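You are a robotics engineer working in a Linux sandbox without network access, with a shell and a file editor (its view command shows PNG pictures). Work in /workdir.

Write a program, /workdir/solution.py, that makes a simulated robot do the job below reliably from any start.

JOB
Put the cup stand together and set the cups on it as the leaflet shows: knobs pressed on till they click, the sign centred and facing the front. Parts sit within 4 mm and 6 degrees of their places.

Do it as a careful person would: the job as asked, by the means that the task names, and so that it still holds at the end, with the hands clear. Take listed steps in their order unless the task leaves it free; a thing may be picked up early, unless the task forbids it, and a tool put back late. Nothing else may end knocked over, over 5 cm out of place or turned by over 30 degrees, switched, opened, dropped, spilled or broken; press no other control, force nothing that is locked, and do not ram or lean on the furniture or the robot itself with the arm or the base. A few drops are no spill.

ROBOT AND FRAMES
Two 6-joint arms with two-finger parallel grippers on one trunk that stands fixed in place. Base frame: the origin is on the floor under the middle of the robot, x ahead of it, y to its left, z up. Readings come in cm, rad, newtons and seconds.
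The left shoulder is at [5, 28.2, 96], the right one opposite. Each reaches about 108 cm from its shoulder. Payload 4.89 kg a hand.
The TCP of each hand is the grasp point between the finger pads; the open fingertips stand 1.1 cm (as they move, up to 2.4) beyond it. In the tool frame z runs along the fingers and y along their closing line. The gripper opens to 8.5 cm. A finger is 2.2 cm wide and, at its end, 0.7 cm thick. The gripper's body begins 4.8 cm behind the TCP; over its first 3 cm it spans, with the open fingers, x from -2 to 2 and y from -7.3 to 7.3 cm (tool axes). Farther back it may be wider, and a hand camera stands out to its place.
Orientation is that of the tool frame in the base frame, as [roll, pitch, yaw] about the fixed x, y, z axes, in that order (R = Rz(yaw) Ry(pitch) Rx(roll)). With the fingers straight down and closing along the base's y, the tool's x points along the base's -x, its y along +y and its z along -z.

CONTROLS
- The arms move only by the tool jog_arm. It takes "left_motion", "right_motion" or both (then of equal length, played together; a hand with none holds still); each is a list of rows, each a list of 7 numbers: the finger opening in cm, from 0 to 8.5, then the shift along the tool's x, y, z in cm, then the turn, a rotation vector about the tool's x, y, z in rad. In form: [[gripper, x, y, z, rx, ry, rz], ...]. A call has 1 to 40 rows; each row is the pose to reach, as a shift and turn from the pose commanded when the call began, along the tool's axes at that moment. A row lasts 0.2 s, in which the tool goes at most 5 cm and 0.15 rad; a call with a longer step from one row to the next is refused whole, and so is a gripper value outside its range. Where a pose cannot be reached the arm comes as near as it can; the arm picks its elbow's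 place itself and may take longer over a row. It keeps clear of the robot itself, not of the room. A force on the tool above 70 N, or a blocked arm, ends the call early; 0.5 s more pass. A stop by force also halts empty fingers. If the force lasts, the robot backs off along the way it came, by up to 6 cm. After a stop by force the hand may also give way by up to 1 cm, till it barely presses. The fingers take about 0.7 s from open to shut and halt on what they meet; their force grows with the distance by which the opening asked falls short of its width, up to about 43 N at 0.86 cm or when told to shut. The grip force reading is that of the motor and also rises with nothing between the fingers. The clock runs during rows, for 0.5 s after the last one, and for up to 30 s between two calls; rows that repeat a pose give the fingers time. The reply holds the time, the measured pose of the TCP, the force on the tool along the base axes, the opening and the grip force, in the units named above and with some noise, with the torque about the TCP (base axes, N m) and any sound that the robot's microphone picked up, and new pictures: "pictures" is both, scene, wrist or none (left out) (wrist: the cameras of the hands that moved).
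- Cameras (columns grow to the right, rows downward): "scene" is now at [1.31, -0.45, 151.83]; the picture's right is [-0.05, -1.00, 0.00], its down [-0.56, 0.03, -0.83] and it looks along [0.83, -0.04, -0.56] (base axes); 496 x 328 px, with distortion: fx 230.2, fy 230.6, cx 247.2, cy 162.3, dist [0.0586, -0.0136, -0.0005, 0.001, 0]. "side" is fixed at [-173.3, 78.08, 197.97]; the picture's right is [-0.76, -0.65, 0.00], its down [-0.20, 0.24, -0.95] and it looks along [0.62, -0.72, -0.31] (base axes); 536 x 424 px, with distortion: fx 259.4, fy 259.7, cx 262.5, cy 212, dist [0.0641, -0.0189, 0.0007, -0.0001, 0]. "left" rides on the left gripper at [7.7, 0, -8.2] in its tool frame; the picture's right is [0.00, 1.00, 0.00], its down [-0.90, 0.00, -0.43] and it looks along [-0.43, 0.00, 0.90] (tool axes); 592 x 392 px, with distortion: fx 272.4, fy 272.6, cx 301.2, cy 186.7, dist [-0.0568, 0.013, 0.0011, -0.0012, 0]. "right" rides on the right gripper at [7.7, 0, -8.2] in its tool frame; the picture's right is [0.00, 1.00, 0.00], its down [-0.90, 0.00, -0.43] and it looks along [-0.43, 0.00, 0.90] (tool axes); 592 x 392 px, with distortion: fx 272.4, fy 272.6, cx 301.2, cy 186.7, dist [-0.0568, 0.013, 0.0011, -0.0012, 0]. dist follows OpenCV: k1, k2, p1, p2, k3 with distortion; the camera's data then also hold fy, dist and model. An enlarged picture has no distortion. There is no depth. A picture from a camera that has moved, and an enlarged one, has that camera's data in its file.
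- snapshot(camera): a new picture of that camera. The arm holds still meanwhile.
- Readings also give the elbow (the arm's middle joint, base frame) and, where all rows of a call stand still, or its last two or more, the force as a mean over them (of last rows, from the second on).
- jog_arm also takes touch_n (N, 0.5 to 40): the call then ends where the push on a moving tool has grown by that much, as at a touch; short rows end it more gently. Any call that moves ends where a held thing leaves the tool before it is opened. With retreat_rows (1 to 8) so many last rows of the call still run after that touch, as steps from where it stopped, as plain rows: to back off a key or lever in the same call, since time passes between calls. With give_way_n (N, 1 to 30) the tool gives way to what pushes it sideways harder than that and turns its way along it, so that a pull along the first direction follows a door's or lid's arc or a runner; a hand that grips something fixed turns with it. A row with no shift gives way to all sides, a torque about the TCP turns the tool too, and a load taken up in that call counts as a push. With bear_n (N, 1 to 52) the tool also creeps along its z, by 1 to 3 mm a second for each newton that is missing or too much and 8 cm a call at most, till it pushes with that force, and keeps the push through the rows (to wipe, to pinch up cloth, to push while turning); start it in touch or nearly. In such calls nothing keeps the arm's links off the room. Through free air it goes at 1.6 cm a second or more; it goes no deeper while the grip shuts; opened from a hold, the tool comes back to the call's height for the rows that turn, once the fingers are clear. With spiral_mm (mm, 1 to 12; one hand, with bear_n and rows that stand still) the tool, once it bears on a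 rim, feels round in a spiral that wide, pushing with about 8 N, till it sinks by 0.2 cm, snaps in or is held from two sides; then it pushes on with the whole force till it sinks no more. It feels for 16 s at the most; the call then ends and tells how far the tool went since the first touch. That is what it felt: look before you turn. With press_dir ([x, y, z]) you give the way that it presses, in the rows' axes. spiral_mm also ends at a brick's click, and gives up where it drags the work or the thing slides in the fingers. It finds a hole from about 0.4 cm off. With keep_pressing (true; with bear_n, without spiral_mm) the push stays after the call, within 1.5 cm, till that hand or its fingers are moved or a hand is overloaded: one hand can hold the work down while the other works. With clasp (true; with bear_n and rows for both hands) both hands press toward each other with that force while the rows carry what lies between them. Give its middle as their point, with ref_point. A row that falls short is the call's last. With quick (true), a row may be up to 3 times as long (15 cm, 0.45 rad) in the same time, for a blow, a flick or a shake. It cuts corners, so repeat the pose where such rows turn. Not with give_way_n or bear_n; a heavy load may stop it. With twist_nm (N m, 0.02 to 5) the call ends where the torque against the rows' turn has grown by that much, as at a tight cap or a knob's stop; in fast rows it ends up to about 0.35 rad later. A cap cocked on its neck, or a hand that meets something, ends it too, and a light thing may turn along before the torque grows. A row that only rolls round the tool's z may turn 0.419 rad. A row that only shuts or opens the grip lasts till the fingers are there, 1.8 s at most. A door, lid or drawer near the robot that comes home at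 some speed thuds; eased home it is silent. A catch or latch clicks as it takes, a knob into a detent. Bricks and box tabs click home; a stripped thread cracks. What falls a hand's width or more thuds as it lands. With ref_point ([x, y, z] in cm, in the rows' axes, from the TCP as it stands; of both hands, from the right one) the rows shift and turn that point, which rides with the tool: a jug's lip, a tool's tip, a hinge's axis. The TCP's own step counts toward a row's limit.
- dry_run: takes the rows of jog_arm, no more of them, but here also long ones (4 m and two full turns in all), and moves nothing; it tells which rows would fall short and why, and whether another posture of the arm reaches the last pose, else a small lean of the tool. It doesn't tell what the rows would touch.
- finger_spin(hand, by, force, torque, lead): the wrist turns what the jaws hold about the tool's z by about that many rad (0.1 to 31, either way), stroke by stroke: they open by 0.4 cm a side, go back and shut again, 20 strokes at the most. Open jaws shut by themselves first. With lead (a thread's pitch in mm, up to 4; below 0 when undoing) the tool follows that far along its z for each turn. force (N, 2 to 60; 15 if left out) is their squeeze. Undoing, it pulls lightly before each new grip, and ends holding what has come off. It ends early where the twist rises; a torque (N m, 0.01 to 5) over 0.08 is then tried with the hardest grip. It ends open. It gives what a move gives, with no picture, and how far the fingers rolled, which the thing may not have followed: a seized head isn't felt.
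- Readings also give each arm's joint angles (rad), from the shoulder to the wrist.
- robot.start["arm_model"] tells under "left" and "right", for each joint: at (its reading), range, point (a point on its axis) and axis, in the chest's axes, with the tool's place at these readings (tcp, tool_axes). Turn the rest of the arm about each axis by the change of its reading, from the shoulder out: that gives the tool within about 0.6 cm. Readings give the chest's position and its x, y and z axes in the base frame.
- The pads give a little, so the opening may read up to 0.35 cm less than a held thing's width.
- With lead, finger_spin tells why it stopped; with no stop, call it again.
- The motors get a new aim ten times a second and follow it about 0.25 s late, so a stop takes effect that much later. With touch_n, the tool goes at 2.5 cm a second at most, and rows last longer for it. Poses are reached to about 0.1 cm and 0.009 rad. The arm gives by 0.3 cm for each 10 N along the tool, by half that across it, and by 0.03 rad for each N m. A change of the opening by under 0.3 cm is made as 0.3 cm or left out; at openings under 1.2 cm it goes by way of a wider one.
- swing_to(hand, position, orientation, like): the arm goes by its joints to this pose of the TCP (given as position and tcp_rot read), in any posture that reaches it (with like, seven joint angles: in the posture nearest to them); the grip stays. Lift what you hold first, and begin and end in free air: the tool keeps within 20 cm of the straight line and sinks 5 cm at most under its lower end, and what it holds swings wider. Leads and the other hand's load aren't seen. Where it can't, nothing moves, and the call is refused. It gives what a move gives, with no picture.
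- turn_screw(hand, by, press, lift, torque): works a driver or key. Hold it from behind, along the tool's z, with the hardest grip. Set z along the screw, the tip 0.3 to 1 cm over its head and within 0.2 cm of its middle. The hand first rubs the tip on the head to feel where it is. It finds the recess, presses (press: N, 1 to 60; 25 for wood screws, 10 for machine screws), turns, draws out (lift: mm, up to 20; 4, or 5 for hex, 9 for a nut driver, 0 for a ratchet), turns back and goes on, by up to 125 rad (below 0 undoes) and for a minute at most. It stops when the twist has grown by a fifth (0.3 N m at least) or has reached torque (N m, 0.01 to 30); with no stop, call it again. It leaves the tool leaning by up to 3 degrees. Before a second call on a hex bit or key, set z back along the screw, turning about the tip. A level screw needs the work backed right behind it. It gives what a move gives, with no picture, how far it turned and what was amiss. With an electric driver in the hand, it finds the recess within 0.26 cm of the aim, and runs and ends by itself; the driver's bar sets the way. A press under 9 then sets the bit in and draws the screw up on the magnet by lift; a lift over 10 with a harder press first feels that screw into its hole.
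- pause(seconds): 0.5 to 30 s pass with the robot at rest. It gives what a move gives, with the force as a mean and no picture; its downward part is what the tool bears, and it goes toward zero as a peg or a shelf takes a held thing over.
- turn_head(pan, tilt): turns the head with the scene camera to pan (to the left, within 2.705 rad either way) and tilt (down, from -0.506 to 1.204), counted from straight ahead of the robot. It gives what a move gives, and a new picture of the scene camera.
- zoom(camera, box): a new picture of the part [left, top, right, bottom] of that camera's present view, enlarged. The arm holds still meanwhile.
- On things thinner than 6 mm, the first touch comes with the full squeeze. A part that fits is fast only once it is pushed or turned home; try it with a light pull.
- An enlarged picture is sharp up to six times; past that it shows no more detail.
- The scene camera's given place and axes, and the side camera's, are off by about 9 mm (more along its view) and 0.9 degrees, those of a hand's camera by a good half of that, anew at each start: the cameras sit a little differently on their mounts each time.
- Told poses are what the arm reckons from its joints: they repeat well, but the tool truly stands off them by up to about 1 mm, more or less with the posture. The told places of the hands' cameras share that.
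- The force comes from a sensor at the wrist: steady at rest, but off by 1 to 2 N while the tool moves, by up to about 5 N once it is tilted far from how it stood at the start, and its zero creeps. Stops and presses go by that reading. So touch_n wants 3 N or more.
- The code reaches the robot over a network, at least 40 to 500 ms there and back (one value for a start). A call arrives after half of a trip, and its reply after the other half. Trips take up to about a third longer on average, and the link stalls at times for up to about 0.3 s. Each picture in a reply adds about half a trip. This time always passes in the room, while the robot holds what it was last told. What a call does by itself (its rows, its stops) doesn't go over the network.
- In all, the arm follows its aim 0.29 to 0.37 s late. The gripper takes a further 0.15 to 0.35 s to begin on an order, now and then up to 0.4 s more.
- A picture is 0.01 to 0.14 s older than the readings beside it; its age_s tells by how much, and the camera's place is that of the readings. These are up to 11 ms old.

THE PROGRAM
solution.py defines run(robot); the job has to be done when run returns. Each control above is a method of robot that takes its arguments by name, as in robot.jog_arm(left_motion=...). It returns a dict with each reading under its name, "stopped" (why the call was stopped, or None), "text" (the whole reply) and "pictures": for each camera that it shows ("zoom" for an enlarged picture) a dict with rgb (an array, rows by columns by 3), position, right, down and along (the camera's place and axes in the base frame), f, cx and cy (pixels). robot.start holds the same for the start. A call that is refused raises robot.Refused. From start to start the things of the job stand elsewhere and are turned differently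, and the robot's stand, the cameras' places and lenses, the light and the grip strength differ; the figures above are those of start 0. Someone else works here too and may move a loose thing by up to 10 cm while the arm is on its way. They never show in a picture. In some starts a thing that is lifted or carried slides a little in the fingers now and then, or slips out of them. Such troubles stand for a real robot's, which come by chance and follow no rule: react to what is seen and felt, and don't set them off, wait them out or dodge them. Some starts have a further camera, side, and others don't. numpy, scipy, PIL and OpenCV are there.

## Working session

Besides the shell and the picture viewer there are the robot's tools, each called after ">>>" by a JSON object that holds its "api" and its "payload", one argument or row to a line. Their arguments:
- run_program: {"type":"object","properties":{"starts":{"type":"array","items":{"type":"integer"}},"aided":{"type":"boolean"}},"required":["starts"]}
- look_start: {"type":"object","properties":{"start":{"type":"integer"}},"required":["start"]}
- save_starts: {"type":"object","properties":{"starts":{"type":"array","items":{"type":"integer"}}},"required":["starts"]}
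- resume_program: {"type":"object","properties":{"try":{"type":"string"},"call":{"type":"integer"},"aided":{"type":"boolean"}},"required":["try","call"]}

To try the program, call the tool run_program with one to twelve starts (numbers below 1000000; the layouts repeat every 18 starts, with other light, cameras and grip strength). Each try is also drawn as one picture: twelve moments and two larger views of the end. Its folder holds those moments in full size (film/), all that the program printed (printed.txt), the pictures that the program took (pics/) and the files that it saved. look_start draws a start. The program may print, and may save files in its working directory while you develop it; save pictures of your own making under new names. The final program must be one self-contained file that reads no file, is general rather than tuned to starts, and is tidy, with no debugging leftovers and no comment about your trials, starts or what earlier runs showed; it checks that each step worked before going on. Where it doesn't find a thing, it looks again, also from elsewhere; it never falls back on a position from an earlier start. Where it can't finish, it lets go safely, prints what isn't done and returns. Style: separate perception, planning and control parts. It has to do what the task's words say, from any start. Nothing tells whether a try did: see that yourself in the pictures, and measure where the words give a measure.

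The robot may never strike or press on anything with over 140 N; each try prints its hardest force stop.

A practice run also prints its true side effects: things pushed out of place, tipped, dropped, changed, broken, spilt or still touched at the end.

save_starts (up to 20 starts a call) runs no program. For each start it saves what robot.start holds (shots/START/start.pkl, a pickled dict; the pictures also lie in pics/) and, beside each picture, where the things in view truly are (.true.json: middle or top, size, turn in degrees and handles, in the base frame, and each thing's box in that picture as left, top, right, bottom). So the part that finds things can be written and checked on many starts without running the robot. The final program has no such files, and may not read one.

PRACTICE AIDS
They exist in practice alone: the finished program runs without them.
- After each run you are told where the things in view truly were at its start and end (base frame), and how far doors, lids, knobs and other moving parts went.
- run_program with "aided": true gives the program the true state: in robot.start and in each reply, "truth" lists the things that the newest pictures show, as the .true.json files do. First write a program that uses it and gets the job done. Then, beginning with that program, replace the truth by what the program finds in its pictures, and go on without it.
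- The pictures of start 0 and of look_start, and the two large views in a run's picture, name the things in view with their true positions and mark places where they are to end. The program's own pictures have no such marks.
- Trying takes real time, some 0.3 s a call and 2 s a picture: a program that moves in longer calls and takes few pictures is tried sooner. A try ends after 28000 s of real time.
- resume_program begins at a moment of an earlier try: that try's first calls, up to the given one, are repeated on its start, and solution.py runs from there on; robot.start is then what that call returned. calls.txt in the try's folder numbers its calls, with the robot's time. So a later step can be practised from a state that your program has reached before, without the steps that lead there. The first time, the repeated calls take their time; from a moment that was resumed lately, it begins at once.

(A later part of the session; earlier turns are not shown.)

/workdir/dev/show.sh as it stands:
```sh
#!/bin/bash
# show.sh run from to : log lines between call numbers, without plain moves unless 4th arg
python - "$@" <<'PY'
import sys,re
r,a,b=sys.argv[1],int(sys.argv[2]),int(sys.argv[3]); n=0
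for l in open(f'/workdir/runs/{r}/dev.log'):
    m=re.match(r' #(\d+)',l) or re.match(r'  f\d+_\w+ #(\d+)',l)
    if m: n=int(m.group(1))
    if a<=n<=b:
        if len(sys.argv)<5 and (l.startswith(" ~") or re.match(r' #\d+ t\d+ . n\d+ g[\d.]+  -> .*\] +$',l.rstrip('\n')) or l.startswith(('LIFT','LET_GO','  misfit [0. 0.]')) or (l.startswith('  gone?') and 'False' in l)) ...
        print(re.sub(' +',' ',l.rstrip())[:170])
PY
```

>>> {"api": "run_program", "payload": {
  "starts": [158,159,160,161,162,163,164,165,166,167,168,169]
}}

```text
start 158: the program ran to its end; ended at 1223 s after 474 calls; force stops 0; side effects: none; picture: runs/023_start158/film.png
truly, at the start (base frame, cm): cup stand base middle [94.7, 2.1, 74.0], turned -86.0 degrees; stepped side middle [93.8, -17.2, 80.6], turned -93.0 degrees; sign post middle [80.8, -16.6, 83.0], turned -93.0 degrees; stepped side middle [93.5, -22.8, 80.6], turned -93.0 degrees; sign post middle [80.5, -22.2, 83.0], turned -93.0 degrees; stand shelf middle [83.1, 21.9, 73.6], turned -3.0 degrees; green sipping cup middle [77.1, -29.8, 74.6], turned 177.0 degrees; green sipping cup middle [86.5, -39.2, 74.6], turned 163.0 degrees; stand shelf middle [85.2, 31.6, 73.6], turned 1.0 degrees; white sipping cup middle [88.6, -31.4, 74.6], turned 179.0 degrees; white sipping cup middle [97.1, -40.4, 74.6], turned -166.0 degrees; stand shelf middle [92.5, 42.3, 73.6], turned -13.0 degrees; red sipping cup middle [97.5, -30.6, 74.6], turned -171.0 degrees; red sipping cup middle [77.6, -39.5, 74.6], turned 161.0 degrees; cup sign middle [70.6, -30.9, 76.3], turned -88.0 degrees; black knob middle [79.1, 6.0, 74.0], turned -90.0 degrees
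truly, at the end (base frame, cm): cup stand base middle [79.7, 2.4, 74.0], turned -90.0 degrees; stepped side middle [78.2, 12.4, 80.3], turned -90.0 degrees; sign post middle [80.8, -16.6, 83.0], turned -93.0 degrees; stepped side middle [78.2, -7.6, 80.3], turned -90.0 degrees; sign post middle [80.5, -22.2, 83.0], turned -93.0 degrees; stand shelf middle [72.2, 2.4, 77.8], turned -90.0 degrees; green sipping cup middle [77.1, -29.8, 74.6], turned 177.0 degrees; green sipping cup middle [86.5, -39.2, 74.6], turned 163.0 degrees; stand shelf middle [84.2, 2.4, 84.8], turned -90.0 degrees; white sipping cup middle [88.6, -31.4, 74.6], turned 179.0 degrees; white sipping cup middle [97.1, -40.4, 74.6], turned -166.0 degrees; stand shelf middle [78.2, 2.4, 81.3], turned -90.0 degrees; red sipping cup middle [97.5, -30.6, 74.6], turned -171.0 degrees; red sipping cup middle [77.6, -39.5, 74.6], turned 161.0 degrees; cup sign middle [70.6, -30.9, 76.3], turned -88.0 degrees; black knob middle [84.2, 12.4, 86.4], turned -86.0 degrees
 many setbacks")
                                                             ^^^^^^^^^^^^^^^^^^^^^^^^^^^^^^^^^^^^^^^
RuntimeError: too many setbacks

calls 474 real 1402 setbacks ['#330 stopped in row 7 (right hand): the held thing left the tool; the commanded pose is now the meas', '#385 the knob cannot be brought to its seat', '#402 the knob cannot be brought to its seat', '#420 the knob cannot be brought to its seat', '#438 the knob cannot be brought to its seat', '#456 the knob cannot be brought to its seat', '#474 the knob cannot be brought to its seat']

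start 159: the program ran to its end; ended at 1419 s after 597 calls; force stops 0; side effects: none; picture: runs/023_start159/film.png
truly, at the start (base frame, cm): cup stand base middle [85.6, -8.8, 74.0], turned -91.0 degrees; stepped side middle [91.6, -27.0, 80.6], turned -88.0 degrees; sign post middle [78.6, -27.5, 83.0], turned -88.0 degrees; stepped side middle [91.8, -32.6, 80.6], turned -88.0 degrees; sign post middle [78.8, -33.1, 83.0], turned -88.0 degrees; stand shelf middle [77.8, 11.8, 73.6], turned 178.0 degrees; green sipping cup middle [75.4, -40.6, 74.6], turned -172.0 degrees; green sipping cup middle [84.5, -51.1, 74.6], turned 179.0 degrees; stand shelf middle [78.4, 21.0, 73.6], turned 1.0 degrees; white sipping cup middle [84.2, -41.8, 74.6], turned -162.0 degrees; white sipping cup middle [101.8, -40.8, 74.6], turned -178.0 degrees; stand shelf middle [95.2, 34.4, 73.6], turned 1.0 degrees; red sipping cup middle [93.7, -45.2, 74.6], turned 166.0 degrees; red sipping cup middle [75.4, -48.8, 74.6], turned -136.0 degrees; cup sign middle [65.6, -38.4, 76.3], turned -91.0 degrees; black knob middle [63.6, -0.8, 74.0], turned -54.0 degrees
truly, at the end (base frame, cm): cup stand base middle [78.5, -8.7, 74.0], turned -88.0 degrees; stepped side middle [76.6, 1.2, 80.3], turned -88.0 degrees; sign post middle [87.8, 1.7, 82.9], turned 92.0 degrees; stepped side middle [77.4, -18.8, 80.3], turned -88.0 degrees; sign post middle [88.6, -18.3, 82.9], turned 92.0 degrees; stand shelf middle [71.1, -9.0, 77.8], turned 92.0 degrees; green sipping cup middle [71.2, -13.0, 79.6], turned -125.0 degrees; green sipping cup middle [70.9, -5.0, 79.6], turned -162.0 degrees; stand shelf middle [77.0, -8.8, 81.3], turned -88.0 degrees; white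 sipping cup middle [76.9, -4.7, 83.1], turned -146.0 degrees; white sipping cup middle [77.2, -12.7, 83.1], turned -161.0 degrees; stand shelf middle [83.0, -8.5, 84.8], turned -88.0 degrees; red sipping cup middle [83.2, -12.6, 86.6], turned -160.0 degrees; red sipping cup middle [82.9, -4.6, 86.6], turned -91.0 degrees; cup sign middle [88.2, -8.3, 92.9], turned -88.0 degrees; black knob middle [77.4, -18.8, 82.9], turned -66.0 degrees
calls 597 real 1689 setbacks []

start 160: the program ran to its end; ended at 1416 s after 598 calls; force stops 0; side effects: none; picture: runs/023_start160/film.png
truly, at the start (base frame, cm): cup stand base middle [93.2, -7.9, 74.0], turned -79.0 degrees; stepped side middle [92.3, -27.4, 80.6], turned -90.0 degrees; sign post middle [79.3, -27.4, 83.0], turned -90.0 degrees; stepped side middle [92.3, -33.0, 80.6], turned -90.0 degrees; sign post middle [79.3, -33.0, 83.0], turned -90.0 degrees; stand shelf middle [86.4, 12.8, 73.6], turned -2.0 degrees; green sipping cup middle [80.4, -40.5, 74.6], turned -152.0 degrees; green sipping cup middle [88.3, -49.6, 74.6], turned 168.0 degrees; stand shelf middle [86.6, 20.9, 73.6], turned 2.0 degrees; white sipping cup middle [88.1, -39.6, 74.6], turned -174.0 degrees; white sipping cup middle [108.9, -44.3, 74.6], turned -150.0 degrees; stand shelf middle [84.9, 31.4, 73.6], turned 12.0 degrees; red sipping cup middle [96.1, -43.4, 74.6], turned 174.0 degrees; red sipping cup middle [80.8, -49.1, 74.6], turned 171.0 degrees; cup sign middle [70.8, -40.2, 76.3], turned -99.0 degrees; black knob middle [67.7, 4.9, 74.0], turned -85.0 degrees
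truly, at the end (base frame, cm): cup stand base middle [78.6, -7.7, 74.0], turned -91.0 degrees; stepped side middle [77.3, 2.3, 80.3], turned -91.0 degrees; sign post middle [88.5, 2.1, 82.9], turned 89.0 degrees; stepped side middle [76.9, -17.7, 80.3], turned -91.0 degrees; sign post middle [88.1, -17.9, 82.9], turned 89.0 degrees; stand shelf middle [71.2, -7.6, 77.8], turned -91.0 degrees; green sipping cup middle [71.0, -11.6, 79.6], turned -105.0 degrees; green sipping cup middle [71.2, -3.6, 79.6], turned 180.0 degrees; stand shelf middle [83.2, -7.9, 84.8], turned -91.0 degrees; white sipping cup middle [77.3, -3.7, 83.1], turned 123.0 degrees; white sipping cup middle [77.1, -11.7, 83.1], turned -134.0 degrees; stand shelf middle [77.2, -7.7, 81.3], turned -91.0 degrees; red sipping cup middle [83.1, -11.8, 86.6], turned -156.0 degrees; red sipping cup middle [83.3, -3.8, 86.6], turned -173.0 degrees; cup sign middle [88.3, -7.9, 92.9], turned -91.0 degrees; black knob middle [77.3, 2.3, 82.9], turned -71.0 degrees
calls 598 real 1647 setbacks []

start 161: the program ran to its end; ended at 1468 s after 612 calls; force stops 0; side effects: none; picture: runs/023_start161/film.png
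truly, at the start (base frame, cm): cup stand base middle [85.4, -2.3, 74.0], turned -84.0 degrees; stepped side middle [86.4, -22.2, 80.6], turned -89.0 degrees; sign post middle [73.4, -22.3, 83.0], turned -89.0 degrees; stepped side middle [86.4, -27.8, 80.6], turned -89.0 degrees; sign post middle [73.4, -27.9, 83.0], turned -89.0 degrees; stand shelf middle [79.8, 17.0, 73.6], turned 0.0 degrees; green sipping cup middle [74.4, -36.6, 74.6], turned 173.0 degrees; green sipping cup middle [84.5, -43.1, 74.6], turned 175.0 degrees; stand shelf middle [83.5, 26.8, 73.6], turned -1.0 degrees; white sipping cup middle [82.9, -36.2, 74.6], turned 176.0 degrees; white sipping cup middle [98.6, -45.2, 74.6], turned 177.0 degrees; stand shelf middle [83.8, 37.6, 73.6], turned -4.0 degrees; red sipping cup middle [96.2, -36.0, 74.6], turned 142.0 degrees; red sipping cup middle [72.8, -44.0, 74.6], turned -173.0 degrees; cup sign middle [65.2, -35.7, 76.3], turned -92.0 degrees; black knob middle [67.7, 9.2, 74.0], turned -103.0 degrees
truly, at the end (base frame, cm): cup stand base middle [74.2, -2.3, 74.0], turned -89.0 degrees; stepped side middle [72.7, 7.7, 80.3], turned -89.0 degrees; sign post middle [83.8, 7.8, 82.9], turned 91.0 degrees; stepped side middle [72.9, -12.3, 80.3], turned -89.0 degrees; sign post middle [84.0, -12.1, 82.9], turned 91.0 degrees; stand shelf middle [66.8, -2.4, 77.8], turned -90.0 degrees; green sipping cup middle [66.8, -6.4, 79.6], turned 173.0 degrees; green sipping cup middle [66.6, 1.6, 79.6], turned -171.0 degrees; stand shelf middle [78.8, -2.3, 84.8], turned -89.0 degrees; white sipping cup middle [72.8, 1.7, 83.1], turned -152.0 degrees; white sipping cup middle [72.8, -6.3, 83.1], turned -167.0 degrees; stand shelf middle [72.8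, -2.3, 81.3], turned -90.0 degrees; red sipping cup middle [78.8, -6.3, 86.6], turned 157.0 degrees; red sipping cup middle [78.7, 1.8, 86.6], turned 156.0 degrees; cup sign middle [84.0, -2.3, 92.9], turned -89.0 degrees; black knob middle [72.9, -12.3, 82.9], turned -158.0 degrees
calls 612 real 1713 setbacks []

start 162: the program ran to its end; ended at 1865 s after 635 calls; force stops 0; side effects: none; picture: runs/023_start162/film.png
truly, at the start (base frame, cm): cup stand base middle [84.8, -2.9, 74.0], turned -96.0 degrees; stepped side middle [87.8, -22.4, 80.6], turned -86.0 degrees; sign post middle [74.8, -23.3, 83.0], turned -86.0 degrees; stepped side middle [88.2, -28.0, 80.6], turned -86.0 degrees; sign post middle [75.3, -28.9, 83.0], turned -86.0 degrees; stand shelf middle [77.2, 17.2, 73.6], turned -1.0 degrees; green sipping cup middle [72.4, -36.8, 74.6], turned -6.0 degrees; green sipping cup middle [84.0, -46.9, 74.6], turned -179.0 degrees; stand shelf middle [81.9, 27.3, 73.6], turned -4.0 degrees; white sipping cup middle [82.4, -36.5, 74.6], turned -169.0 degrees; white sipping cup middle [100.6, -43.1, 74.6], turned -2.0 degrees; stand shelf middle [75.7, 37.9, 73.6], turned -10.0 degrees; red sipping cup middle [92.7, -36.1, 74.6], turned -179.0 degrees; red sipping cup middle [75.5, -45.8, 74.6], turned 163.0 degrees; cup sign middle [64.4, -35.0, 76.3], turned -85.0 degrees; black knob middle [63.3, 6.9, 74.0], turned -104.0 degrees
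truly, at the end (base frame, cm): cup stand base middle [82.1, -2.8, 74.0], turned -88.0 degrees; stepped side middle [80.3, 7.2, 80.3], turned -88.0 degrees; sign post middle [74.8, -23.3, 83.0], turned -86.0 degrees; stepped side middle [80.9, -12.9, 80.3], turned -89.0 degrees; sign post middle [75.3, -28.9, 83.0], turned -86.0 degrees; stand shelf middle [74.7, -3.0, 77.8], turned -89.0 degrees; green sipping cup middle [72.4, -36.8, 74.6], turned -6.0 degrees; green sipping cup middle [84.0, -46.9, 74.6], turned -179.0 degrees; stand shelf middle [80.6, -2.9, 81.3], turned -88.0 degrees; white sipping cup middle [82.4, -36.5, 74.6], turned -169.0 degrees; white sipping cup middle [100.6, -43.1, 74.6], turned -2.0 degrees; stand shelf middle [75.7, 37.9, 73.6], turned -10.0 degrees; red sipping cup middle [92.7, -36.1, 74.6], turned -179.0 degrees; red sipping cup middle [75.5, -45.8, 74.6], turned 163.0 degrees; cup sign middle [64.4, -35.0, 76.3], turned -85.0 degrees; black knob middle [63.3, 6.9, 74.0], turned -104.0 degrees
 many setbacks")
                                                             ^^^^^^^^^^^^^^^^^^^^^^^^^^^^^^^^^^^^^^^
RuntimeError: too many setbacks

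calls 635 real 2035 setbacks ['#89 the arm fell short', '#236 a shelf was not found', '#344 the shelf is not where it was', '#425 a shelf was not found', '#493 a shelf was not found', '#561 a shelf was not found', '#635 a shelf was not found']

start 163: the program ran to its end; ended at 1554 s after 600 calls; force stops 0; side effects: none; picture: runs/023_start163/film.png
truly, at the start (base frame, cm): cup stand base middle [88.8, -8.1, 74.0], turned -87.0 degrees; stepped side middle [86.4, -27.7, 80.6], turned -89.0 degrees; sign post middle [73.4, -28.0, 83.0], turned -89.0 degrees; stepped side middle [86.5, -33.3, 80.6], turned -89.0 degrees; sign post middle [73.5, -33.6, 83.0], turned -89.0 degrees; stand shelf middle [88.5, 11.8, 73.6], turned 5.0 degrees; green sipping cup middle [76.2, -40.9, 74.6], turned -177.0 degrees; green sipping cup middle [84.3, -49.6, 74.6], turned 175.0 degrees; stand shelf middle [80.5, 21.0, 73.6], turned 3.0 degrees; white sipping cup middle [85.1, -41.1, 74.6], turned -180.0 degrees; white sipping cup middle [99.4, -42.3, 74.6], turned -157.0 degrees; stand shelf middle [83.0, 32.2, 73.6], turned 4.0 degrees; red sipping cup middle [91.9, -41.0, 74.6], turned -180.0 degrees; red sipping cup middle [76.4, -50.7, 74.6], turned -173.0 degrees; cup sign middle [64.4, -40.2, 76.3], turned -89.0 degrees; black knob middle [71.9, 1.9, 74.0], turned -2.0 degrees
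truly, at the end (base frame, cm): cup stand base middle [74.4, -9.7, 74.0], turned -87.0 degrees; stepped side middle [72.4, 0.2, 80.3], turned -87.0 degrees; sign post middle [83.5, 0.9, 82.9], turned 93.0 degrees; stepped side middle [73.6, -19.8, 80.3], turned -87.0 degrees; sign post middle [84.7, -19.1, 82.9], turned 93.0 degrees; stand shelf middle [73.0, -9.8, 81.3], turned -87.0 degrees; green sipping cup middle [67.2, -14.2, 79.6], turned -126.0 degrees; green sipping cup middle [66.8, -6.1, 79.6], turned -170.0 degrees; stand shelf middle [67.1, -10.2, 77.8], turned -87.0 degrees; white sipping cup middle [72.8, -5.8, 83.1], turned -162.0 degrees; white sipping cup middle [73.3, -13.7, 83.1], turned -123.0 degrees; stand shelf middle [79.0, -9.5, 84.8], turned -87.0 degrees; red sipping cup middle [79.2, -13.4, 86.6], turned -176.0 degrees; red sipping cup middle [78.7, -5.5, 86.6], turned -150.0 degrees; cup sign middle [84.1, -9.3, 92.9], turned -87.0 degrees; black knob middle [72.4, 0.2, 82.9], turned -17.0 degrees
calls 600 real 1864 setbacks ['#73 the knob is not where it was']

start 164: the program ran to its end; ended at 1348 s after 597 calls; force stops 0; side effects: none; picture: runs/023_start164/film.png
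truly, at the start (base frame, cm): cup stand base middle [87.3, -13.7, 74.0], turned -92.0 degrees; stepped side middle [90.2, -32.1, 80.6], turned -89.0 degrees; sign post middle [77.2, -32.3, 83.0], turned -89.0 degrees; stepped side middle [90.3, -37.7, 80.6], turned -89.0 degrees; sign post middle [77.3, -37.9, 83.0], turned -89.0 degrees; stand shelf middle [84.4, 6.0, 73.6], turned -178.0 degrees; green sipping cup middle [74.8, -45.5, 74.6], turned -180.0 degrees; green sipping cup middle [83.2, -54.5, 74.6], turned 10.0 degrees; stand shelf middle [80.5, 15.1, 73.6], turned -5.0 degrees; white sipping cup middle [84.2, -46.1, 74.6], turned 159.0 degrees; white sipping cup middle [99.5, -46.0, 74.6], turned 168.0 degrees; stand shelf middle [93.1, 29.6, 73.6], turned 176.0 degrees; red sipping cup middle [91.8, -45.5, 74.6], turned -180.0 degrees; red sipping cup middle [74.8, -53.5, 74.6], turned -180.0 degrees; cup sign middle [67.4, -44.5, 76.3], turned -94.0 degrees; black knob middle [62.7, -1.9, 74.0], turned -102.0 degrees
truly, at the end (base frame, cm): cup stand base middle [79.6, -13.7, 74.0], turned -85.0 degrees; stepped side middle [77.2, -3.8, 80.3], turned -85.0 degrees; sign post middle [88.3, -2.8, 82.9], turned 95.0 degrees; stepped side middle [79.0, -23.8, 80.3], turned -85.0 degrees; sign post middle [90.2, -22.7, 82.9], turned -85.0 degrees; stand shelf middle [78.1, -13.8, 81.3], turned -85.0 degrees; green sipping cup middle [72.5, -18.4, 79.6], turned -133.0 degrees; green sipping cup middle [71.7, -10.4, 79.6], turned 30.0 degrees; stand shelf middle [84.1, -13.2, 84.8], turned 95.0 degrees; white sipping cup middle [77.8, -9.8, 83.1], turned -169.0 degrees; white sipping cup middle [78.5, -17.8, 83.1], turned -168.0 degrees; stand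 shelf middle [72.1, -14.4, 77.8], turned 95.0 degrees; red sipping cup middle [83.7, -9.2, 86.6], turned -156.0 degrees; red sipping cup middle [84.4, -17.2, 86.6], turned -129.0 degrees; cup sign middle [89.3, -12.8, 92.9], turned -85.0 degrees; black knob middle [79.0, -23.8, 82.9], turned -126.0 degrees
calls 597 real 1690 setbacks ['#195 stopped in row 6 (right hand): the held thing left the tool; the commanded pose is now the meas']

start 165: the program ran to its end; ended at 1638 s after 684 calls; force stops 0; side effects: none; picture: runs/023_start165/film.png
truly, at the start (base frame, cm): cup stand base middle [90.0, 3.7, 74.0], turned -89.0 degrees; stepped side middle [86.2, -17.0, 80.6], turned -93.0 degrees; sign post middle [73.2, -16.3, 83.0], turned -93.0 degrees; stepped side middle [85.9, -22.6, 80.6], turned -93.0 degrees; sign post middle [72.9, -21.9, 83.0], turned -93.0 degrees; stand shelf middle [80.0, 22.4, 73.6], turned -3.0 degrees; green sipping cup middle [72.6, -30.8, 74.6], turned 175.0 degrees; green sipping cup middle [84.9, -38.8, 74.6], turned 177.0 degrees; stand shelf middle [77.0, 32.2, 73.6], turned 5.0 degrees; white sipping cup middle [80.5, -31.2, 74.6], turned -92.0 degrees; white sipping cup middle [103.7, -38.1, 74.6], turned 158.0 degrees; stand shelf middle [83.9, 41.3, 73.6], turned -179.0 degrees; red sipping cup middle [95.0, -32.0, 74.6], turned -153.0 degrees; red sipping cup middle [76.6, -39.4, 74.6], turned 161.0 degrees; cup sign middle [64.8, -30.0, 76.3], turned -88.0 degrees; black knob middle [73.0, 1.6, 74.0], turned -79.0 degrees
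truly, at the end (base frame, cm): cup stand base middle [73.8, 2.1, 74.0], turned -88.0 degrees; stepped side middle [72.0, 12.0, 80.3], turned -88.0 degrees; sign post middle [83.2, 12.5, 82.9], turned -88.0 degrees; stepped side middle [72.8, -7.9, 80.3], turned -88.0 degrees; sign post middle [83.9, -7.5, 82.9], turned 92.0 degrees; stand shelf middle [66.4, 1.8, 77.8], turned -88.0 degrees; green sipping cup middle [66.3, 5.8, 79.6], turned 176.0 degrees; green sipping cup middle [66.5, -2.2, 79.6], turned -168.0 degrees; stand shelf middle [72.4, 2.1, 81.3], turned -88.0 degrees; white sipping cup middle [72.2, 6.0, 83.1], turned -89.0 degrees; white sipping cup middle [72.5, -1.9, 83.1], turned -160.0 degrees; stand shelf middle [78.3, 2.2, 84.8], turned 92.0 degrees; red sipping cup middle [78.5, -1.7, 86.6], turned -147.0 degrees; red sipping cup middle [78.2, 6.2, 86.6], turned 166.0 degrees; cup sign middle [83.6, 2.5, 92.9], turned -88.0 degrees; black knob middle [78.8, -7.7, 86.4], turned -108.0 degrees
calls 684 real 2015 setbacks ['#37 the knob is not where it was', '#239 stopped in row 6 (left hand): the held thing left the tool; the commanded pose is now the measu']

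start 166: the program ran to its end; ended at 1746 s after 728 calls; force stops 0; side effects: none; picture: runs/023_start166/film.png
truly, at the start (base frame, cm): cup stand base middle [87.7, -2.8, 74.0], turned -82.0 degrees; stepped side middle [87.3, -22.4, 80.6], turned -90.0 degrees; sign post middle [74.3, -22.4, 83.0], turned -90.0 degrees; stepped side middle [87.3, -28.0, 80.6], turned -90.0 degrees; sign post middle [74.3, -28.0, 83.0], turned -90.0 degrees; stand shelf middle [78.4, 18.3, 73.6], turned 1.0 degrees; green sipping cup middle [74.5, -36.2, 74.6], turned 171.0 degrees; green sipping cup middle [82.3, -44.7, 74.6], turned 136.0 degrees; stand shelf middle [87.5, 30.3, 73.6], turned 11.0 degrees; white sipping cup middle [84.0, -35.5, 74.6], turned 179.0 degrees; white sipping cup middle [101.5, -42.6, 74.6], turned -164.0 degrees; stand shelf middle [75.3, 40.1, 73.6], turned 0.0 degrees; red sipping cup middle [92.8, -36.5, 74.6], turned -159.0 degrees; red sipping cup middle [73.8, -44.8, 74.6], turned -179.0 degrees; cup sign middle [66.3, -33.6, 76.3], turned -83.0 degrees; black knob middle [70.2, 8.1, 74.0], turned -72.0 degrees
truly, at the end (base frame, cm): cup stand base middle [82.9, -2.8, 74.0], turned -91.0 degrees; stepped side middle [81.6, 7.2, 80.3], turned -91.0 degrees; sign post middle [92.7, 7.1, 82.9], turned -91.0 degrees; stepped side middle [81.4, -12.8, 80.3], turned -91.0 degrees; sign post middle [92.5, -12.9, 82.9], turned -91.0 degrees; stand shelf middle [87.4, -2.9, 84.8], turned 90.0 degrees; green sipping cup middle [75.5, 1.1, 79.6], turned 171.0 degrees; green sipping cup middle [75.4, -6.8, 79.6], turned 153.0 degrees; stand shelf middle [81.5, -2.8, 81.3], turned -90.0 degrees; white sipping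 cup middle [81.4, 1.2, 83.1], turned -139.0 degrees; white sipping cup middle [81.4, -6.9, 83.1], turned -123.0 degrees; stand shelf middle [75.5, -2.8, 77.8], turned -91.0 degrees; red sipping cup middle [87.4, -6.9, 86.6], turned -178.0 degrees; red sipping cup middle [87.5, 1.1, 86.6], turned -129.0 degrees; cup sign middle [92.6, -2.9, 92.9], turned -91.0 degrees; black knob middle [87.6, 7.1, 86.4], turned -68.0 degrees
calls 728 real 2796 setbacks ['#38 the knob is not where it was', '#307 the knob has left the fingers', '#400 the knob cannot be brought to its seat']

start 167: the program ran to its end; ended at 1543 s after 649 calls; force stops 0; side effects: none; picture: runs/023_start167/film.png
truly, at the start (base frame, cm): cup stand base middle [94.4, -12.6, 74.0], turned -91.0 degrees; stepped side middle [91.8, -32.1, 80.6], turned -93.0 degrees; sign post middle [78.8, -31.5, 83.0], turned -93.0 degrees; stepped side middle [91.6, -37.7, 80.6], turned -93.0 degrees; sign post middle [78.6, -37.1, 83.0], turned -93.0 degrees; stand shelf middle [82.0, 6.9, 73.6], turned -180.0 degrees; green sipping cup middle [81.0, -46.2, 74.6], turned 179.0 degrees; green sipping cup middle [87.5, -55.1, 74.6], turned 174.0 degrees; stand shelf middle [82.7, 15.5, 73.6], turned -4.0 degrees; white sipping cup middle [87.9, -46.7, 74.6], turned -172.0 degrees; white sipping cup middle [98.5, -54.4, 74.6], turned -54.0 degrees; stand shelf middle [85.9, 27.6, 73.6], turned 13.0 degrees; red sipping cup middle [96.3, -47.0, 74.6], turned -179.0 degrees; red sipping cup middle [78.9, -53.5, 74.6], turned -170.0 degrees; cup sign middle [69.8, -44.7, 76.3], turned -95.0 degrees; black knob middle [72.6, 0.9, 74.0], turned -83.0 degrees
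truly, at the end (base frame, cm): cup stand base middle [78.9, -12.5, 74.0], turned -89.0 degrees; stepped side middle [77.3, -2.5, 80.3], turned -89.0 degrees; sign post middle [88.5, -2.4, 82.9], turned 91.0 degrees; stepped side middle [77.5, -22.5, 80.3], turned -89.0 degrees; sign post middle [88.7, -22.4, 82.9], turned 91.0 degrees; stand shelf middle [71.5, -12.6, 77.8], turned 91.0 degrees; green sipping cup middle [71.4, -8.6, 79.6], turned -162.0 degrees; green sipping cup middle [71.5, -16.5, 79.6], turned -172.0 degrees; stand shelf middle [83.5, -12.4, 84.8], turned 91.0 degrees; white sipping cup middle [77.4, -8.5, 83.1], turned -131.0 degrees; white sipping cup middle [77.5, -16.5, 83.1], turned -21.0 degrees; stand shelf middle [77.4, -12.6, 81.3], turned -90.0 degrees; red sipping cup middle [83.4, -16.4, 86.6], turned -147.0 degrees; red sipping cup middle [83.4, -8.4, 86.6], turned -115.0 degrees; cup sign middle [88.6, -12.5, 92.9], turned -90.0 degrees; black knob middle [83.3, -2.5, 86.4], turned -67.0 degrees
calls 649 real 1858 setbacks ['#316 the knob is not where it was']

start 168: the program ran to its end; ended at 1528 s after 656 calls; force stops 0; side effects: none; picture: runs/023_start168/film.png
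truly, at the start (base frame, cm): cup stand base middle [87.4, -3.2, 74.0], turned -98.0 degrees; stepped side middle [87.3, -22.4, 80.6], turned -90.0 degrees; sign post middle [74.3, -22.4, 83.0], turned -90.0 degrees; stepped side middle [87.3, -28.0, 80.6], turned -90.0 degrees; sign post middle [74.3, -28.0, 83.0], turned -90.0 degrees; stand shelf middle [80.3, 17.7, 73.6], turned -3.0 degrees; green sipping cup middle [75.3, -36.1, 74.6], turned 171.0 degrees; green sipping cup middle [83.5, -44.0, 74.6], turned 173.0 degrees; stand shelf middle [80.7, 29.2, 73.6], turned 0.0 degrees; white sipping cup middle [82.6, -36.0, 74.6], turned -173.0 degrees; white sipping cup middle [102.3, -41.2, 74.6], turned 35.0 degrees; stand shelf middle [75.7, 39.4, 73.6], turned -6.0 degrees; red sipping cup middle [93.1, -35.6, 74.6], turned -178.0 degrees; red sipping cup middle [74.8, -46.6, 74.6], turned 177.0 degrees; cup sign middle [67.1, -33.9, 76.3], turned -93.0 degrees; black knob middle [70.2, 9.3, 74.0], turned -54.0 degrees
truly, at the end (base frame, cm): cup stand base middle [74.2, -3.3, 74.0], turned -90.0 degrees; stepped side middle [72.8, 6.7, 80.3], turned -90.0 degrees; sign post middle [83.9, 6.7, 82.9], turned 90.0 degrees; stepped side middle [72.6, -13.3, 80.3], turned -90.0 degrees; sign post middle [83.9, -13.3, 82.9], turned 90.0 degrees; stand shelf middle [66.7, -3.3, 77.8], turned -91.0 degrees; green sipping cup middle [66.6, -7.3, 79.6], turned 172.0 degrees; green sipping cup middle [66.7, 0.7, 79.6], turned -171.0 degrees; stand shelf middle [72.7, -3.3, 81.3], turned -91.0 degrees; white sipping cup middle [72.7, 0.7, 83.1], turned -143.0 degrees; white sipping cup middle [72.7, -7.3, 83.1], turned 78.0 degrees; stand shelf middle [78.7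, -3.3, 84.8], turned -90.0 degrees; red sipping cup middle [78.6, -7.3, 86.6], turned -133.0 degrees; red sipping cup middle [78.7, 0.7, 86.6], turned -168.0 degrees; cup sign middle [83.9, -3.5, 92.9], turned -90.0 degrees; black knob middle [78.8, 6.7, 86.4], turned -107.0 degrees
calls 656 real 1822 setbacks ['#182 the side is not seen to sit well']

start 169: the program ran to its end; ended at 1462 s after 620 calls; force stops 0; side effects: none; picture: runs/023_start169/film.png
truly, at the start (base frame, cm): cup stand base middle [88.0, -6.5, 74.0], turned -91.0 degrees; stepped side middle [96.3, -27.2, 80.6], turned -96.0 degrees; sign post middle [83.4, -25.9, 83.0], turned -96.0 degrees; stepped side middle [95.8, -32.8, 80.6], turned -96.0 degrees; sign post middle [82.8, -31.4, 83.0], turned -96.0 degrees; stand shelf middle [84.8, 12.0, 73.6], turned 0.0 degrees; green sipping cup middle [81.3, -41.1, 74.6], turned -179.0 degrees; green sipping cup middle [87.9, -48.8, 74.6], turned 158.0 degrees; stand shelf middle [86.5, 21.5, 73.6], turned -176.0 degrees; white sipping cup middle [88.3, -40.5, 74.6], turned -180.0 degrees; white sipping cup middle [103.2, -48.8, 74.6], turned 17.0 degrees; stand shelf middle [79.4, 32.5, 73.6], turned 6.0 degrees; red sipping cup middle [103.1, -40.7, 74.6], turned 169.0 degrees; red sipping cup middle [79.9, -48.4, 74.6], turned 178.0 degrees; cup sign middle [72.0, -36.0, 76.3], turned -91.0 degrees; black knob middle [68.5, 7.2, 74.0], turned -109.0 degrees
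truly, at the end (base frame, cm): cup stand base middle [78.6, -7.8, 74.0], turned -90.0 degrees; stepped side middle [77.1, 2.2, 80.3], turned -90.0 degrees; sign post middle [88.3, -17.9, 82.9], turned -90.0 degrees; stepped side middle [77.1, -17.8, 80.3], turned -90.0 degrees; sign post middle [88.3, 2.4, 82.9], turned 90.0 degrees; stand shelf middle [77.1, -7.8, 81.3], turned -90.0 degrees; green sipping cup middle [71.1, -11.8, 79.6], turned -162.0 degrees; green sipping cup middle [71.1, -3.7, 79.6], turned 174.0 degrees; stand shelf middle [83.1, -7.9, 84.8], turned 90.0 degrees; white sipping cup middle [77.1, -3.8, 83.1], turned -153.0 degrees; white sipping cup middle [77.2, -11.8, 83.1], turned 28.0 degrees; stand shelf middle [71.1, -7.8, 77.8], turned -90.0 degrees; red sipping cup middle [83.1, -11.9, 86.6], turned -175.0 degrees; red sipping cup middle [83.2, -3.9, 86.6], turned 137.0 degrees; cup sign middle [88.3, -7.8, 93.0], turned -90.0 degrees; black knob middle [77.1, -17.8, 82.9], turned -137.0 degrees
calls 620 real 1773 setbacks []
```

```bash
cd /workdir/dev; ./show.sh 023_start158 320 386 | grep -v "gone?" | cut -c1-160 | head -60; echo ======; ./show.sh 023_start162 80 345 | grep -v "gone?\|peck\|_base\|_cup\|_knob\|^ #.*touch\|^LINE\|^INS\|^TAKE\|^LAY" | cut -c1-160 | head -90
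```

```text
FILL knob [10. -1.5 8.9]
BRING knob right cost 3.6 grip [0. 0. 2.64] tilt 0.00 knob [10. -1.5 8.9]
TAKE knob right cost 3.6 grip [0. 0. 2.64] tilt 0.00
 #324 t828 r n9 g3.5 {'touch_n': 12.5} -> [ 70.98 -14.42 80.24] op 3.56 F [0.1, 0.4, -0.6] T [-0.08, 0.05, 0.04]
 f056_knob #325 sup 1.00/1.00 n 24 d [ 0. 0.05 0. 0. 0. -5.9 ] OK
 #327 t832 r n7 g3.5 {'touch_n': 5.0} -> [ 70.91 -14.4 75.85] op 3.56 F [0.3, 0.4, -0.2] T [-0.06, 0.05, 0.02]
 #330 t838 r n32 g0.0 -> [ 70.89 -14.43 90.22] op 0.0 F [0.1, 0.5, -0.9] T [-0.1, 0.02, -0.04] stopped in row 7 (right hand): the held thing left the tool {'hea
SETBACK stopped in row 7 (right hand): the held thing left the tool; the commanded pose is now the measured one
LAY_DOWN
LAY_DOWN
LOOK_AGAIN
 f057_base #343 sup 0.91/0.83 n 2199 d [ 0.05 -0.03 0. 0. 0. -0.11] OK
 f058_rack #343 sup 0.91/0.89 n 777 d [-0.01 -0.02 0. 0. 0. -0.01] OK
 f059_signholder #343 sup 0.70/0.58 n 486 d [-0.01 0.03 0. 0. 0. -0.04] OK
 f060_cup #343 sup 0.92/0.85 n 86 d [-0.06 0.09 0. 0. 0. 0.54] OK
 f061_cup #343 sup 0.89/0.86 n 181 d [-0.02 0. 0. 0. 0. 0.47] OK
 f062_cup #343 sup 0.86/0.79 n 148 d [-0.01 0.02 0. 0. 0. -0.33] OK
 f063_cup #343 sup 0.90/0.89 n 150 d [-0.1 -0.07 0. 0. 0. 1.91] OK
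 f064_cup #343 sup 0.75/0.68 n 175 d [-0.02 0.02 0. 0. 0. 1.83] OK
 f065_cup #343 sup 0.62/0.57 n 180 d [-0.06 -0.05 0. 0. 0. -3.31] OK
 f066_knob #343 sup 1.00/1.00 n 48 d [-0.06 -0.11 0. 0. 0. 0.33] OK
 f067_knob #343 sup 1.00/1.00 n 48 d [-0.11 0.01 0. 0. 0. 0.67] OK
SEARCH
FIND_STRAYS knob [-10. 4.5 12.4]
 f068_knob #349 sup 0.92/0.80 n 70 d [ -0.08 0.17 1.9 169.49 -1.26 14.9 ] OK
 f069_knob #349 sup 0.93/0.80 n 71 d [-0. -0.01 0. -0.54 0.43 0.26] OK
 identify knob [ 75.63 -16.63 74.21 -19.24 97.96 19.25] -> [ 77.28 -15.7 74. 109.53 35.35 -107.29] True
 face 0.39041492342948914
 f070_sign #351 sup 1.00/1.00 n 110 d [-0.01 0.03 0. 0. 0. 0.05] OK
 things 23 missing [] empty 12
FILL knob [10. -1.5 8.9]
BRING knob left cost 3.9 grip [-0.22 0. 2.78] tilt 0.15 knob [10. -1.5 8.9]
TAKE knob left cost 3.9 grip [-0.22 0. 2.78] tilt 0.15
 #354 t906 l n5 g3.5 {'touch_n': 12.5} -> [72.01 40.99 80.45] op 3.56 F [0.9, -0.7, -1.4] T [0.08, 0.12, -0.01]
 f071_knob #355 sup 1.00/1.00 n 24 d [0.1 0.01 0. 0. 0. 0.15] OK
 #357 t910 l n6 g3.5 {'touch_n': 5.0} -> [72.13 41.08 75.93] op 3.56 F [0.5, -0.8, -1.1] T [0.11, 0.09, -0.01]
 #361 t923 l n2 g0.0 {'touch_n': 12.5} -> [77.98 -7.76 87.1 ] op 1.8 F [0.7, -0.5, -0.7] T [0.05, 0.1, -0.01]
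LINE_UP knob [10. -1.5 8.9]
 f072_heldknob #362 sup 1.00/1.00 n 8 d [-0.02 0. 0.02 -0. -0.01 0. ] OK
 f073_base #362 sup 0.87/0.85 n 96 d [-0.07 -0.08 0. 0. 0. -0.03] OK
INSERT knob [10. -1.5 8.9]
 #365 t932 l n30 g0.0 {'touch_n': 5.0} -> [77.86 -7.69 85.01] op 1.8 F [0.6, -0.7, 0.2] T [0.06, 0.13, 0.0] stopped in row 22 (left hand): TOUCH
 #366 t934 l n7 g0.0 {'bear_n': 20} -> [77.92 -7.68 84.55] op 1.8 F [-1.3, 0.1, 18.4] T [0.11, 0.08, -0.02] {'heard': 'snap'}
 SEATED knob left True 2 [ 0.04 0.06 -0.29] toolx [-0. -0.99 -0.15]
FILL knob [-10. -7.5 5.4]
BRING knob left cost 3.2 grip [0. 0. 2.64] tilt 0.00 knob [-10. -7.5 5.4]
TAKE knob left cost 3.2 grip [0. 0. 2.64] tilt 0.00
 #370 t948 l n3 g3.5 {'touch_n': 12.5} -> [69.94 37.09 80.27] op 3.47 F [0.6, -0.9, -1.2] T [0.13, 0.14, -0.03]
 f074_knob #371 sup 1.00/1.00 n 24 d [0.06 0.12 0. 0. 0. 4.42] OK
 #373 t952 l n7 g3.5 {'touch_n': 5.0} -> [69.9 37.19 75.8 ] op 3.47 F [0.5, -0.7, -1.0] T [0.12, 0.1, -0.01]
 #377 t962 l n2 g0.0 {'touch_n': 12.5} -> [72.05 12.39 83.49] op 1.77 F [0.4, -0.7, -1.5] T [0.11, 0.08, 0.0]
LINE_UP knob [-10. -7.5 5.4]
 f075_heldknob #378 sup 1.00/1.00 n 8 d [ 0.03 -0.01 0.03 -0. -0.01 -0. ] OK
 f076_base #378 sup 0.90/0.90 n 68 d [0.02 0.05 0. 0. 0. 0.18] OK
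INSERT knob [-10. -7.5 5.4]
 #382 t972 l n31 g0.0 {'touch_n': 5.0} -> [72.2 12.31 81.35] op 1.77 F [0.9, -0.3, -0.3] T [0.06, 0.16, -0.02] stopped in row 23 (left hand): TOUCH
 #383 t974 l n7 g0.0 {'bear_n': 20} -> [72.24 12.29 80.89] op 1.77 F [-2.7, 3.6, 21.3] T [0.19, 0.22, 0.01] {'heard': 'snap'}
 SEATED knob left True 2 [ 0.05 0.07 -0.33] toolx [-0.01 -1. 0. ]
FILL knob [10. -7.5 5.4]
SETBACK the knob cannot be brought to its seat
======
 f009_shelf #81 sup 0.22/0.19 n 224 d [-0.26 0.22 0.43 3.48 7.37 -0.92] BAD
 f010_shelf #81 sup 0.24/0.21 n 204 d [-0.04 -0.09 -0.14 -2.48 0.73 0.11] BAD
 identify shelf [ 76.13 39.64 73.06 2.62 -3.23 162.22] -> [ 76.13 39.64 73.06 2.62 -3.23 162.22] False
 f011_shelf #88 sup 0.47/0.38 n 238 d [ 0.04 -0. -0.39 -4.3 -0.16 -0.21] BAD
 f012_shelf #88 sup 0.49/0.40 n 241 d [ 0.03 0.09 -0.37 3.86 0.62 0.15] BAD
 identify shelf [ 65.34 -34.27 75.31 131.38 -121.53 4.39] -> [ 65.34 -34.27 75.31 131.38 -121.53 4.39] False
 #89 t261 r n23 g8.5 -> [61.89 31.49 96.95] op 8.51 F [-0.9, 0.4, 0.0] T [-0.01, -0.13, 0.01] {'right hand out of reach, approached as far as the arm can': 'row
SETBACK the arm fell short
LOOK_AGAIN
 f014_rack #99 sup 0.84/0.79 n 1548 d [ 0.01 0.01 0. 0. 0. -0. ] OK
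 f015_signholder #99 sup 0.41/0.34 n 382 d [-0.28 -0.2 0. 0. 0. -1.05] BAD
 f016_shelf #99 sup 0.76/0.72 n 392 d [-0.01 0.01 0. 0. 0. -0. ] OK
 f017_shelf #99 sup 0.76/0.72 n 428 d [ 0.01 -0.01 0. 0. 0. 0.01] OK
SEARCH
FIND_STRAYS shelf [ 0. -7.5 4.2]
 f030_shelf #105 sup 0.45/0.29 n 238 d [ 0.08 -0. -0.08 0.14 0.7 -0.01] BAD
 f031_shelf #105 sup 0.49/0.15 n 244 d [ 0.27 0.07 -0.21 5.62 -0.45 -0.14] BAD
 identify shelf [ 65.34 -34.38 75.75 129.75 -120.11 -2.59] -> [ 65.34 -34.38 75.75 129.75 -120.11 -2.59] False
FIND_STRAYS sign [ 0. 9.7 17.15]
 f032_sign #111 sup 0.67/0.57 n 309 d [-1.13 0.15 -0.15 -1.82 -0.17 -0.12] OK
 f033_sign #111 sup 0.66/0.49 n 309 d [ 0.09 -0.06 -0.3 -0.3 -1.09 0.26] OK
 identify sign [102.45 -6.43 73.59 -15.61 -19.45 100.32] -> [ 100.59 -8.01 78.17 -123.94 100.2 -19.85] True
FIND_STRAYS shelf [ 0. -7.5 4.2]
 f034_shelf #126 sup 0.23/0.18 n 302 d [-0.18 -0.01 0.43 4.33 6.63 -1.03] BAD
 f035_shelf #126 sup 0.26/0.17 n 236 d [-0.14 -0.05 -0.16 -1.37 0.06 0.33] BAD
 identify shelf [ 76.01 39.53 73.59 5. 9.18 162.06] -> [ 76.01 39.53 73.59 5. 9.18 162.06] False
 f036_shelf #133 sup 0.58/0.36 n 262 d [ -0.8 0.08 0.89 -156.94 0.28 0.13] OK
 f037_shelf #133 sup 0.58/0.36 n 262 d [ 0. 0. 0. 0.01 0.01 -0.01] OK
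 identify shelf [ 65.41 -33.6 73.43 6.35 6.9 94.6 ] -> [ 65.53 -34.38 74.32 -105.55 -114.36 32.3 ] False
FIND_STRAYS shelf [ 0. -7.5 4.2]
 f038_shelf #148 sup 0.25/0.18 n 311 d [-0.22 0.34 0.58 5.56 6.25 0.24] BAD
 f039_shelf #148 sup 0.26/0.16 n 264 d [-0.02 0.1 -0.1 4.25 1.24 -0.02] BAD
 identify shelf [ 76. 39.53 73.61 4.84 8.58 162.16] -> [ 76. 39.53 73.61 4.84 8.58 162.16] False
 f040_shelf #155 sup 0.50/0.41 n 234 d [-0.01 0.12 -0.39 2.11 -0.38 -0.52] BAD
 f041_shelf #155 sup 0.49/0.41 n 245 d [-0.02 0.17 -0.34 8.4 0.42 0.07] BAD
 identify shelf [ 65.4 -34.31 75.34 127.96 -118.93 -1.02] -> [ 65.4 -34.31 75.34 127.96 -118.93 -1.02] False
 face 0.001144785201177001
 f042_sign #157 sup 0.31/0.23 n 119 d [-0.32 -0.26 0.12 0.03 0.55 1.24] BAD
 things 22 missing ['shelf'] empty 20
FILL side [-10. -1.5 1.2]
PLACE_BASE
BRING side right cost 2.8 grip [-0. 3.82 9.07] tilt 0.30 side [-10. -1.5 1.2]
 f045_side #175 sup 0.90/0.91 n 101 d [ 0.07 0.02 0. 0. 0. -0.17] OK
 f046_heldside #182 sup 0.90/0.80 n 71 d [ 0.07 -0.02 0.05 -0.03 -0.08 0.04] OK
 SEATED side right True 23 [ 0.05 0.18 -0.06] toolx [ 0. -0.96 -0.29]
SITS_WELL side [-10. -1.5 1.2]
 f049_side #210 sup 0.97/0.91 n 144 d [ 0.01 0.04 -0.03 0.51 0.05 0.01] OK
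FILL side [10. -1.5 1.2]
BRING side right cost 0.8 grip [-0. 3.91 9.09] tilt 0.15 side [10. -1.5 1.2]
 f050_side #213 sup 0.91/0.84 n 108 d [ 0.02 0. 0. 0. 0. -0.27] OK
 f051_heldside #220 sup 0.87/0.69 n 67 d [ 0.02 -0.01 -0.04 0.04 0.08 -0.11] OK
 SEATED side right True 10 [0.02 0.02 0.03] toolx [-0. -0.99 -0.15]
SITS_WELL side [10. -1.5 1.2]
 f054_side #236 sup 0.95/0.85 n 142 d [-0.01 0.06 -0.01 0.85 0.04 -0.23] OK
FILL shelf [ 0. -7.5 4.2]
SETBACK a shelf was not found
LOOK_AGAIN
 f056_rack #246 sup 0.92/0.88 n 775 d [ 0.03 -0.01 0. 0. 0. -0.08] OK
 f057_signholder #246 sup 0.66/0.54 n 223 d [ 0.24 0.01 0. 0. 0. -0.12] OK
 f058_shelf #246 sup 0.77/0.74 n 387 d [-0. 0.01 0. 0. 0. 0.03] OK
 f059_shelf #246 sup 0.79/0.75 n 395 d [-0.01 -0.02 0. 0. 0. -0.02] OK
 f072_sign #246 sup 0.66/0.60 n 363 d [ 0.48 -0.38 0.16 0. 0.02 0.04] OK
SEARCH
FIND_STRAYS shelf [ 0. -7.5 4.2]
 f073_shelf #252 sup 0.47/0.18 n 217 d [ 0.06 0.03 -0.2 3.6 0.04 -0.15] BAD
 f074_shelf #252 sup 0.53/0.17 n 231 d [ 0.03 0.11 -0.56 4.77 -0.81 -0.2 ] BAD
 identify shelf [ 65.25 -34.41 75.84 -130.32 120.82 -5.78] -> [ 65.25 -34.41 75.84 -130.32 120.82 -5.78] False
 f075_shelf #259 sup 0.24/0.17 n 268 d [-0.39 0.04 0.1 5.64 6.7 -0.32] BAD
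 f076_shelf #259 sup 0.31/0.24 n 228 d [-0.04 0.01 -0.12 1.59 0.5 -0.32] BAD
 identify shelf [ 76.06 39.48 73.12 1.81 14.1 161.97] -> [ 76.06 39.48 73.12 1.81 14.1 161.97] False
FIND_STRAYS shelf [ 0. -7.5 4.2]
 f077_shelf #273 sup 0.21/0.15 n 307 d [-0.35 0.41 0.63 6.97 6.41 -0.35] BAD
 f078_shelf #273 sup 0.22/0.13 n 243 d [-0.01 0.09 0.04 1.77 1.33 -0.49] BAD
 identify shelf [ 76.01 39.54 73.51 5.59 4.73 162.6 ] -> [ 76.01 39.54 73.51 5.59 4.73 162.6 ] False
 f079_shelf #280 sup 0.49/0.14 n 234 d [ 0.02 0.16 -0.81 -4.47 -1.41 -0.79] BAD
 f080_shelf #280 sup 0.51/0.31 n 237 d [-0.03 0.15 -0.58 0.42 -2.06 -0.77] BAD
 identify shelf [ 65.5 -34.33 75.1 128.61 -119.81 -1.94] -> [ 65.5 -34.33 75.1 128.61 -119.81 -1.94] False
FIND_STRAYS shelf [ 0. -7.5 4.2]
 f081_shelf #295 sup 0.22/0.18 n 131 d [ 0.02 0.08 0.36 -5.69 -5.31 0.66] BAD
 f082_shelf #295 sup 0.15/0.12 n 141 d [ 0.07 0.1 -0.09 4.43 -0.97 0.24] BAD
 identify shelf [ 76.21 39.71 74.34 177.53 -28.59 -3.45] -> [ 76.21 39.71 74.34 177.53 -28.59 -3.45] False
 f083_shelf #302 sup 0.49/0.35 n 222 d [ 0.03 0.34 -1.27 11.04 -1.57 0.05] OK
 f084_shelf #302 sup 0.55/0.37 n 233 d [-0. 0.01 -0.02 0.61 0.03 0.01] OK
 identify shelf [ 65.39 -34.29 75.1 130.32 -120.47 0.56] -> [ 65.07 -34.3 76.4 -126.85 117.04 -10.76] True
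 face 0.0013000036124140024
 f085_sign #304 sup 0.45/0.33 n 119 d [-0.14 -0.12 0.06 -0. -0.09 -0.2 ] BAD
 things 23 missing [] empty 18
FILL shelf [ 0. -7.5 4.2]
BRING shelf left cost 0.8 grip [2. 0. 2.22] tilt 0.00 shelf [ 0. -7.5 4.2]
 f086_shelf #308 sup 1.00/1.00 n 105 d [-0.05 -0.07 0. 0. 0. 0.06] OK
```

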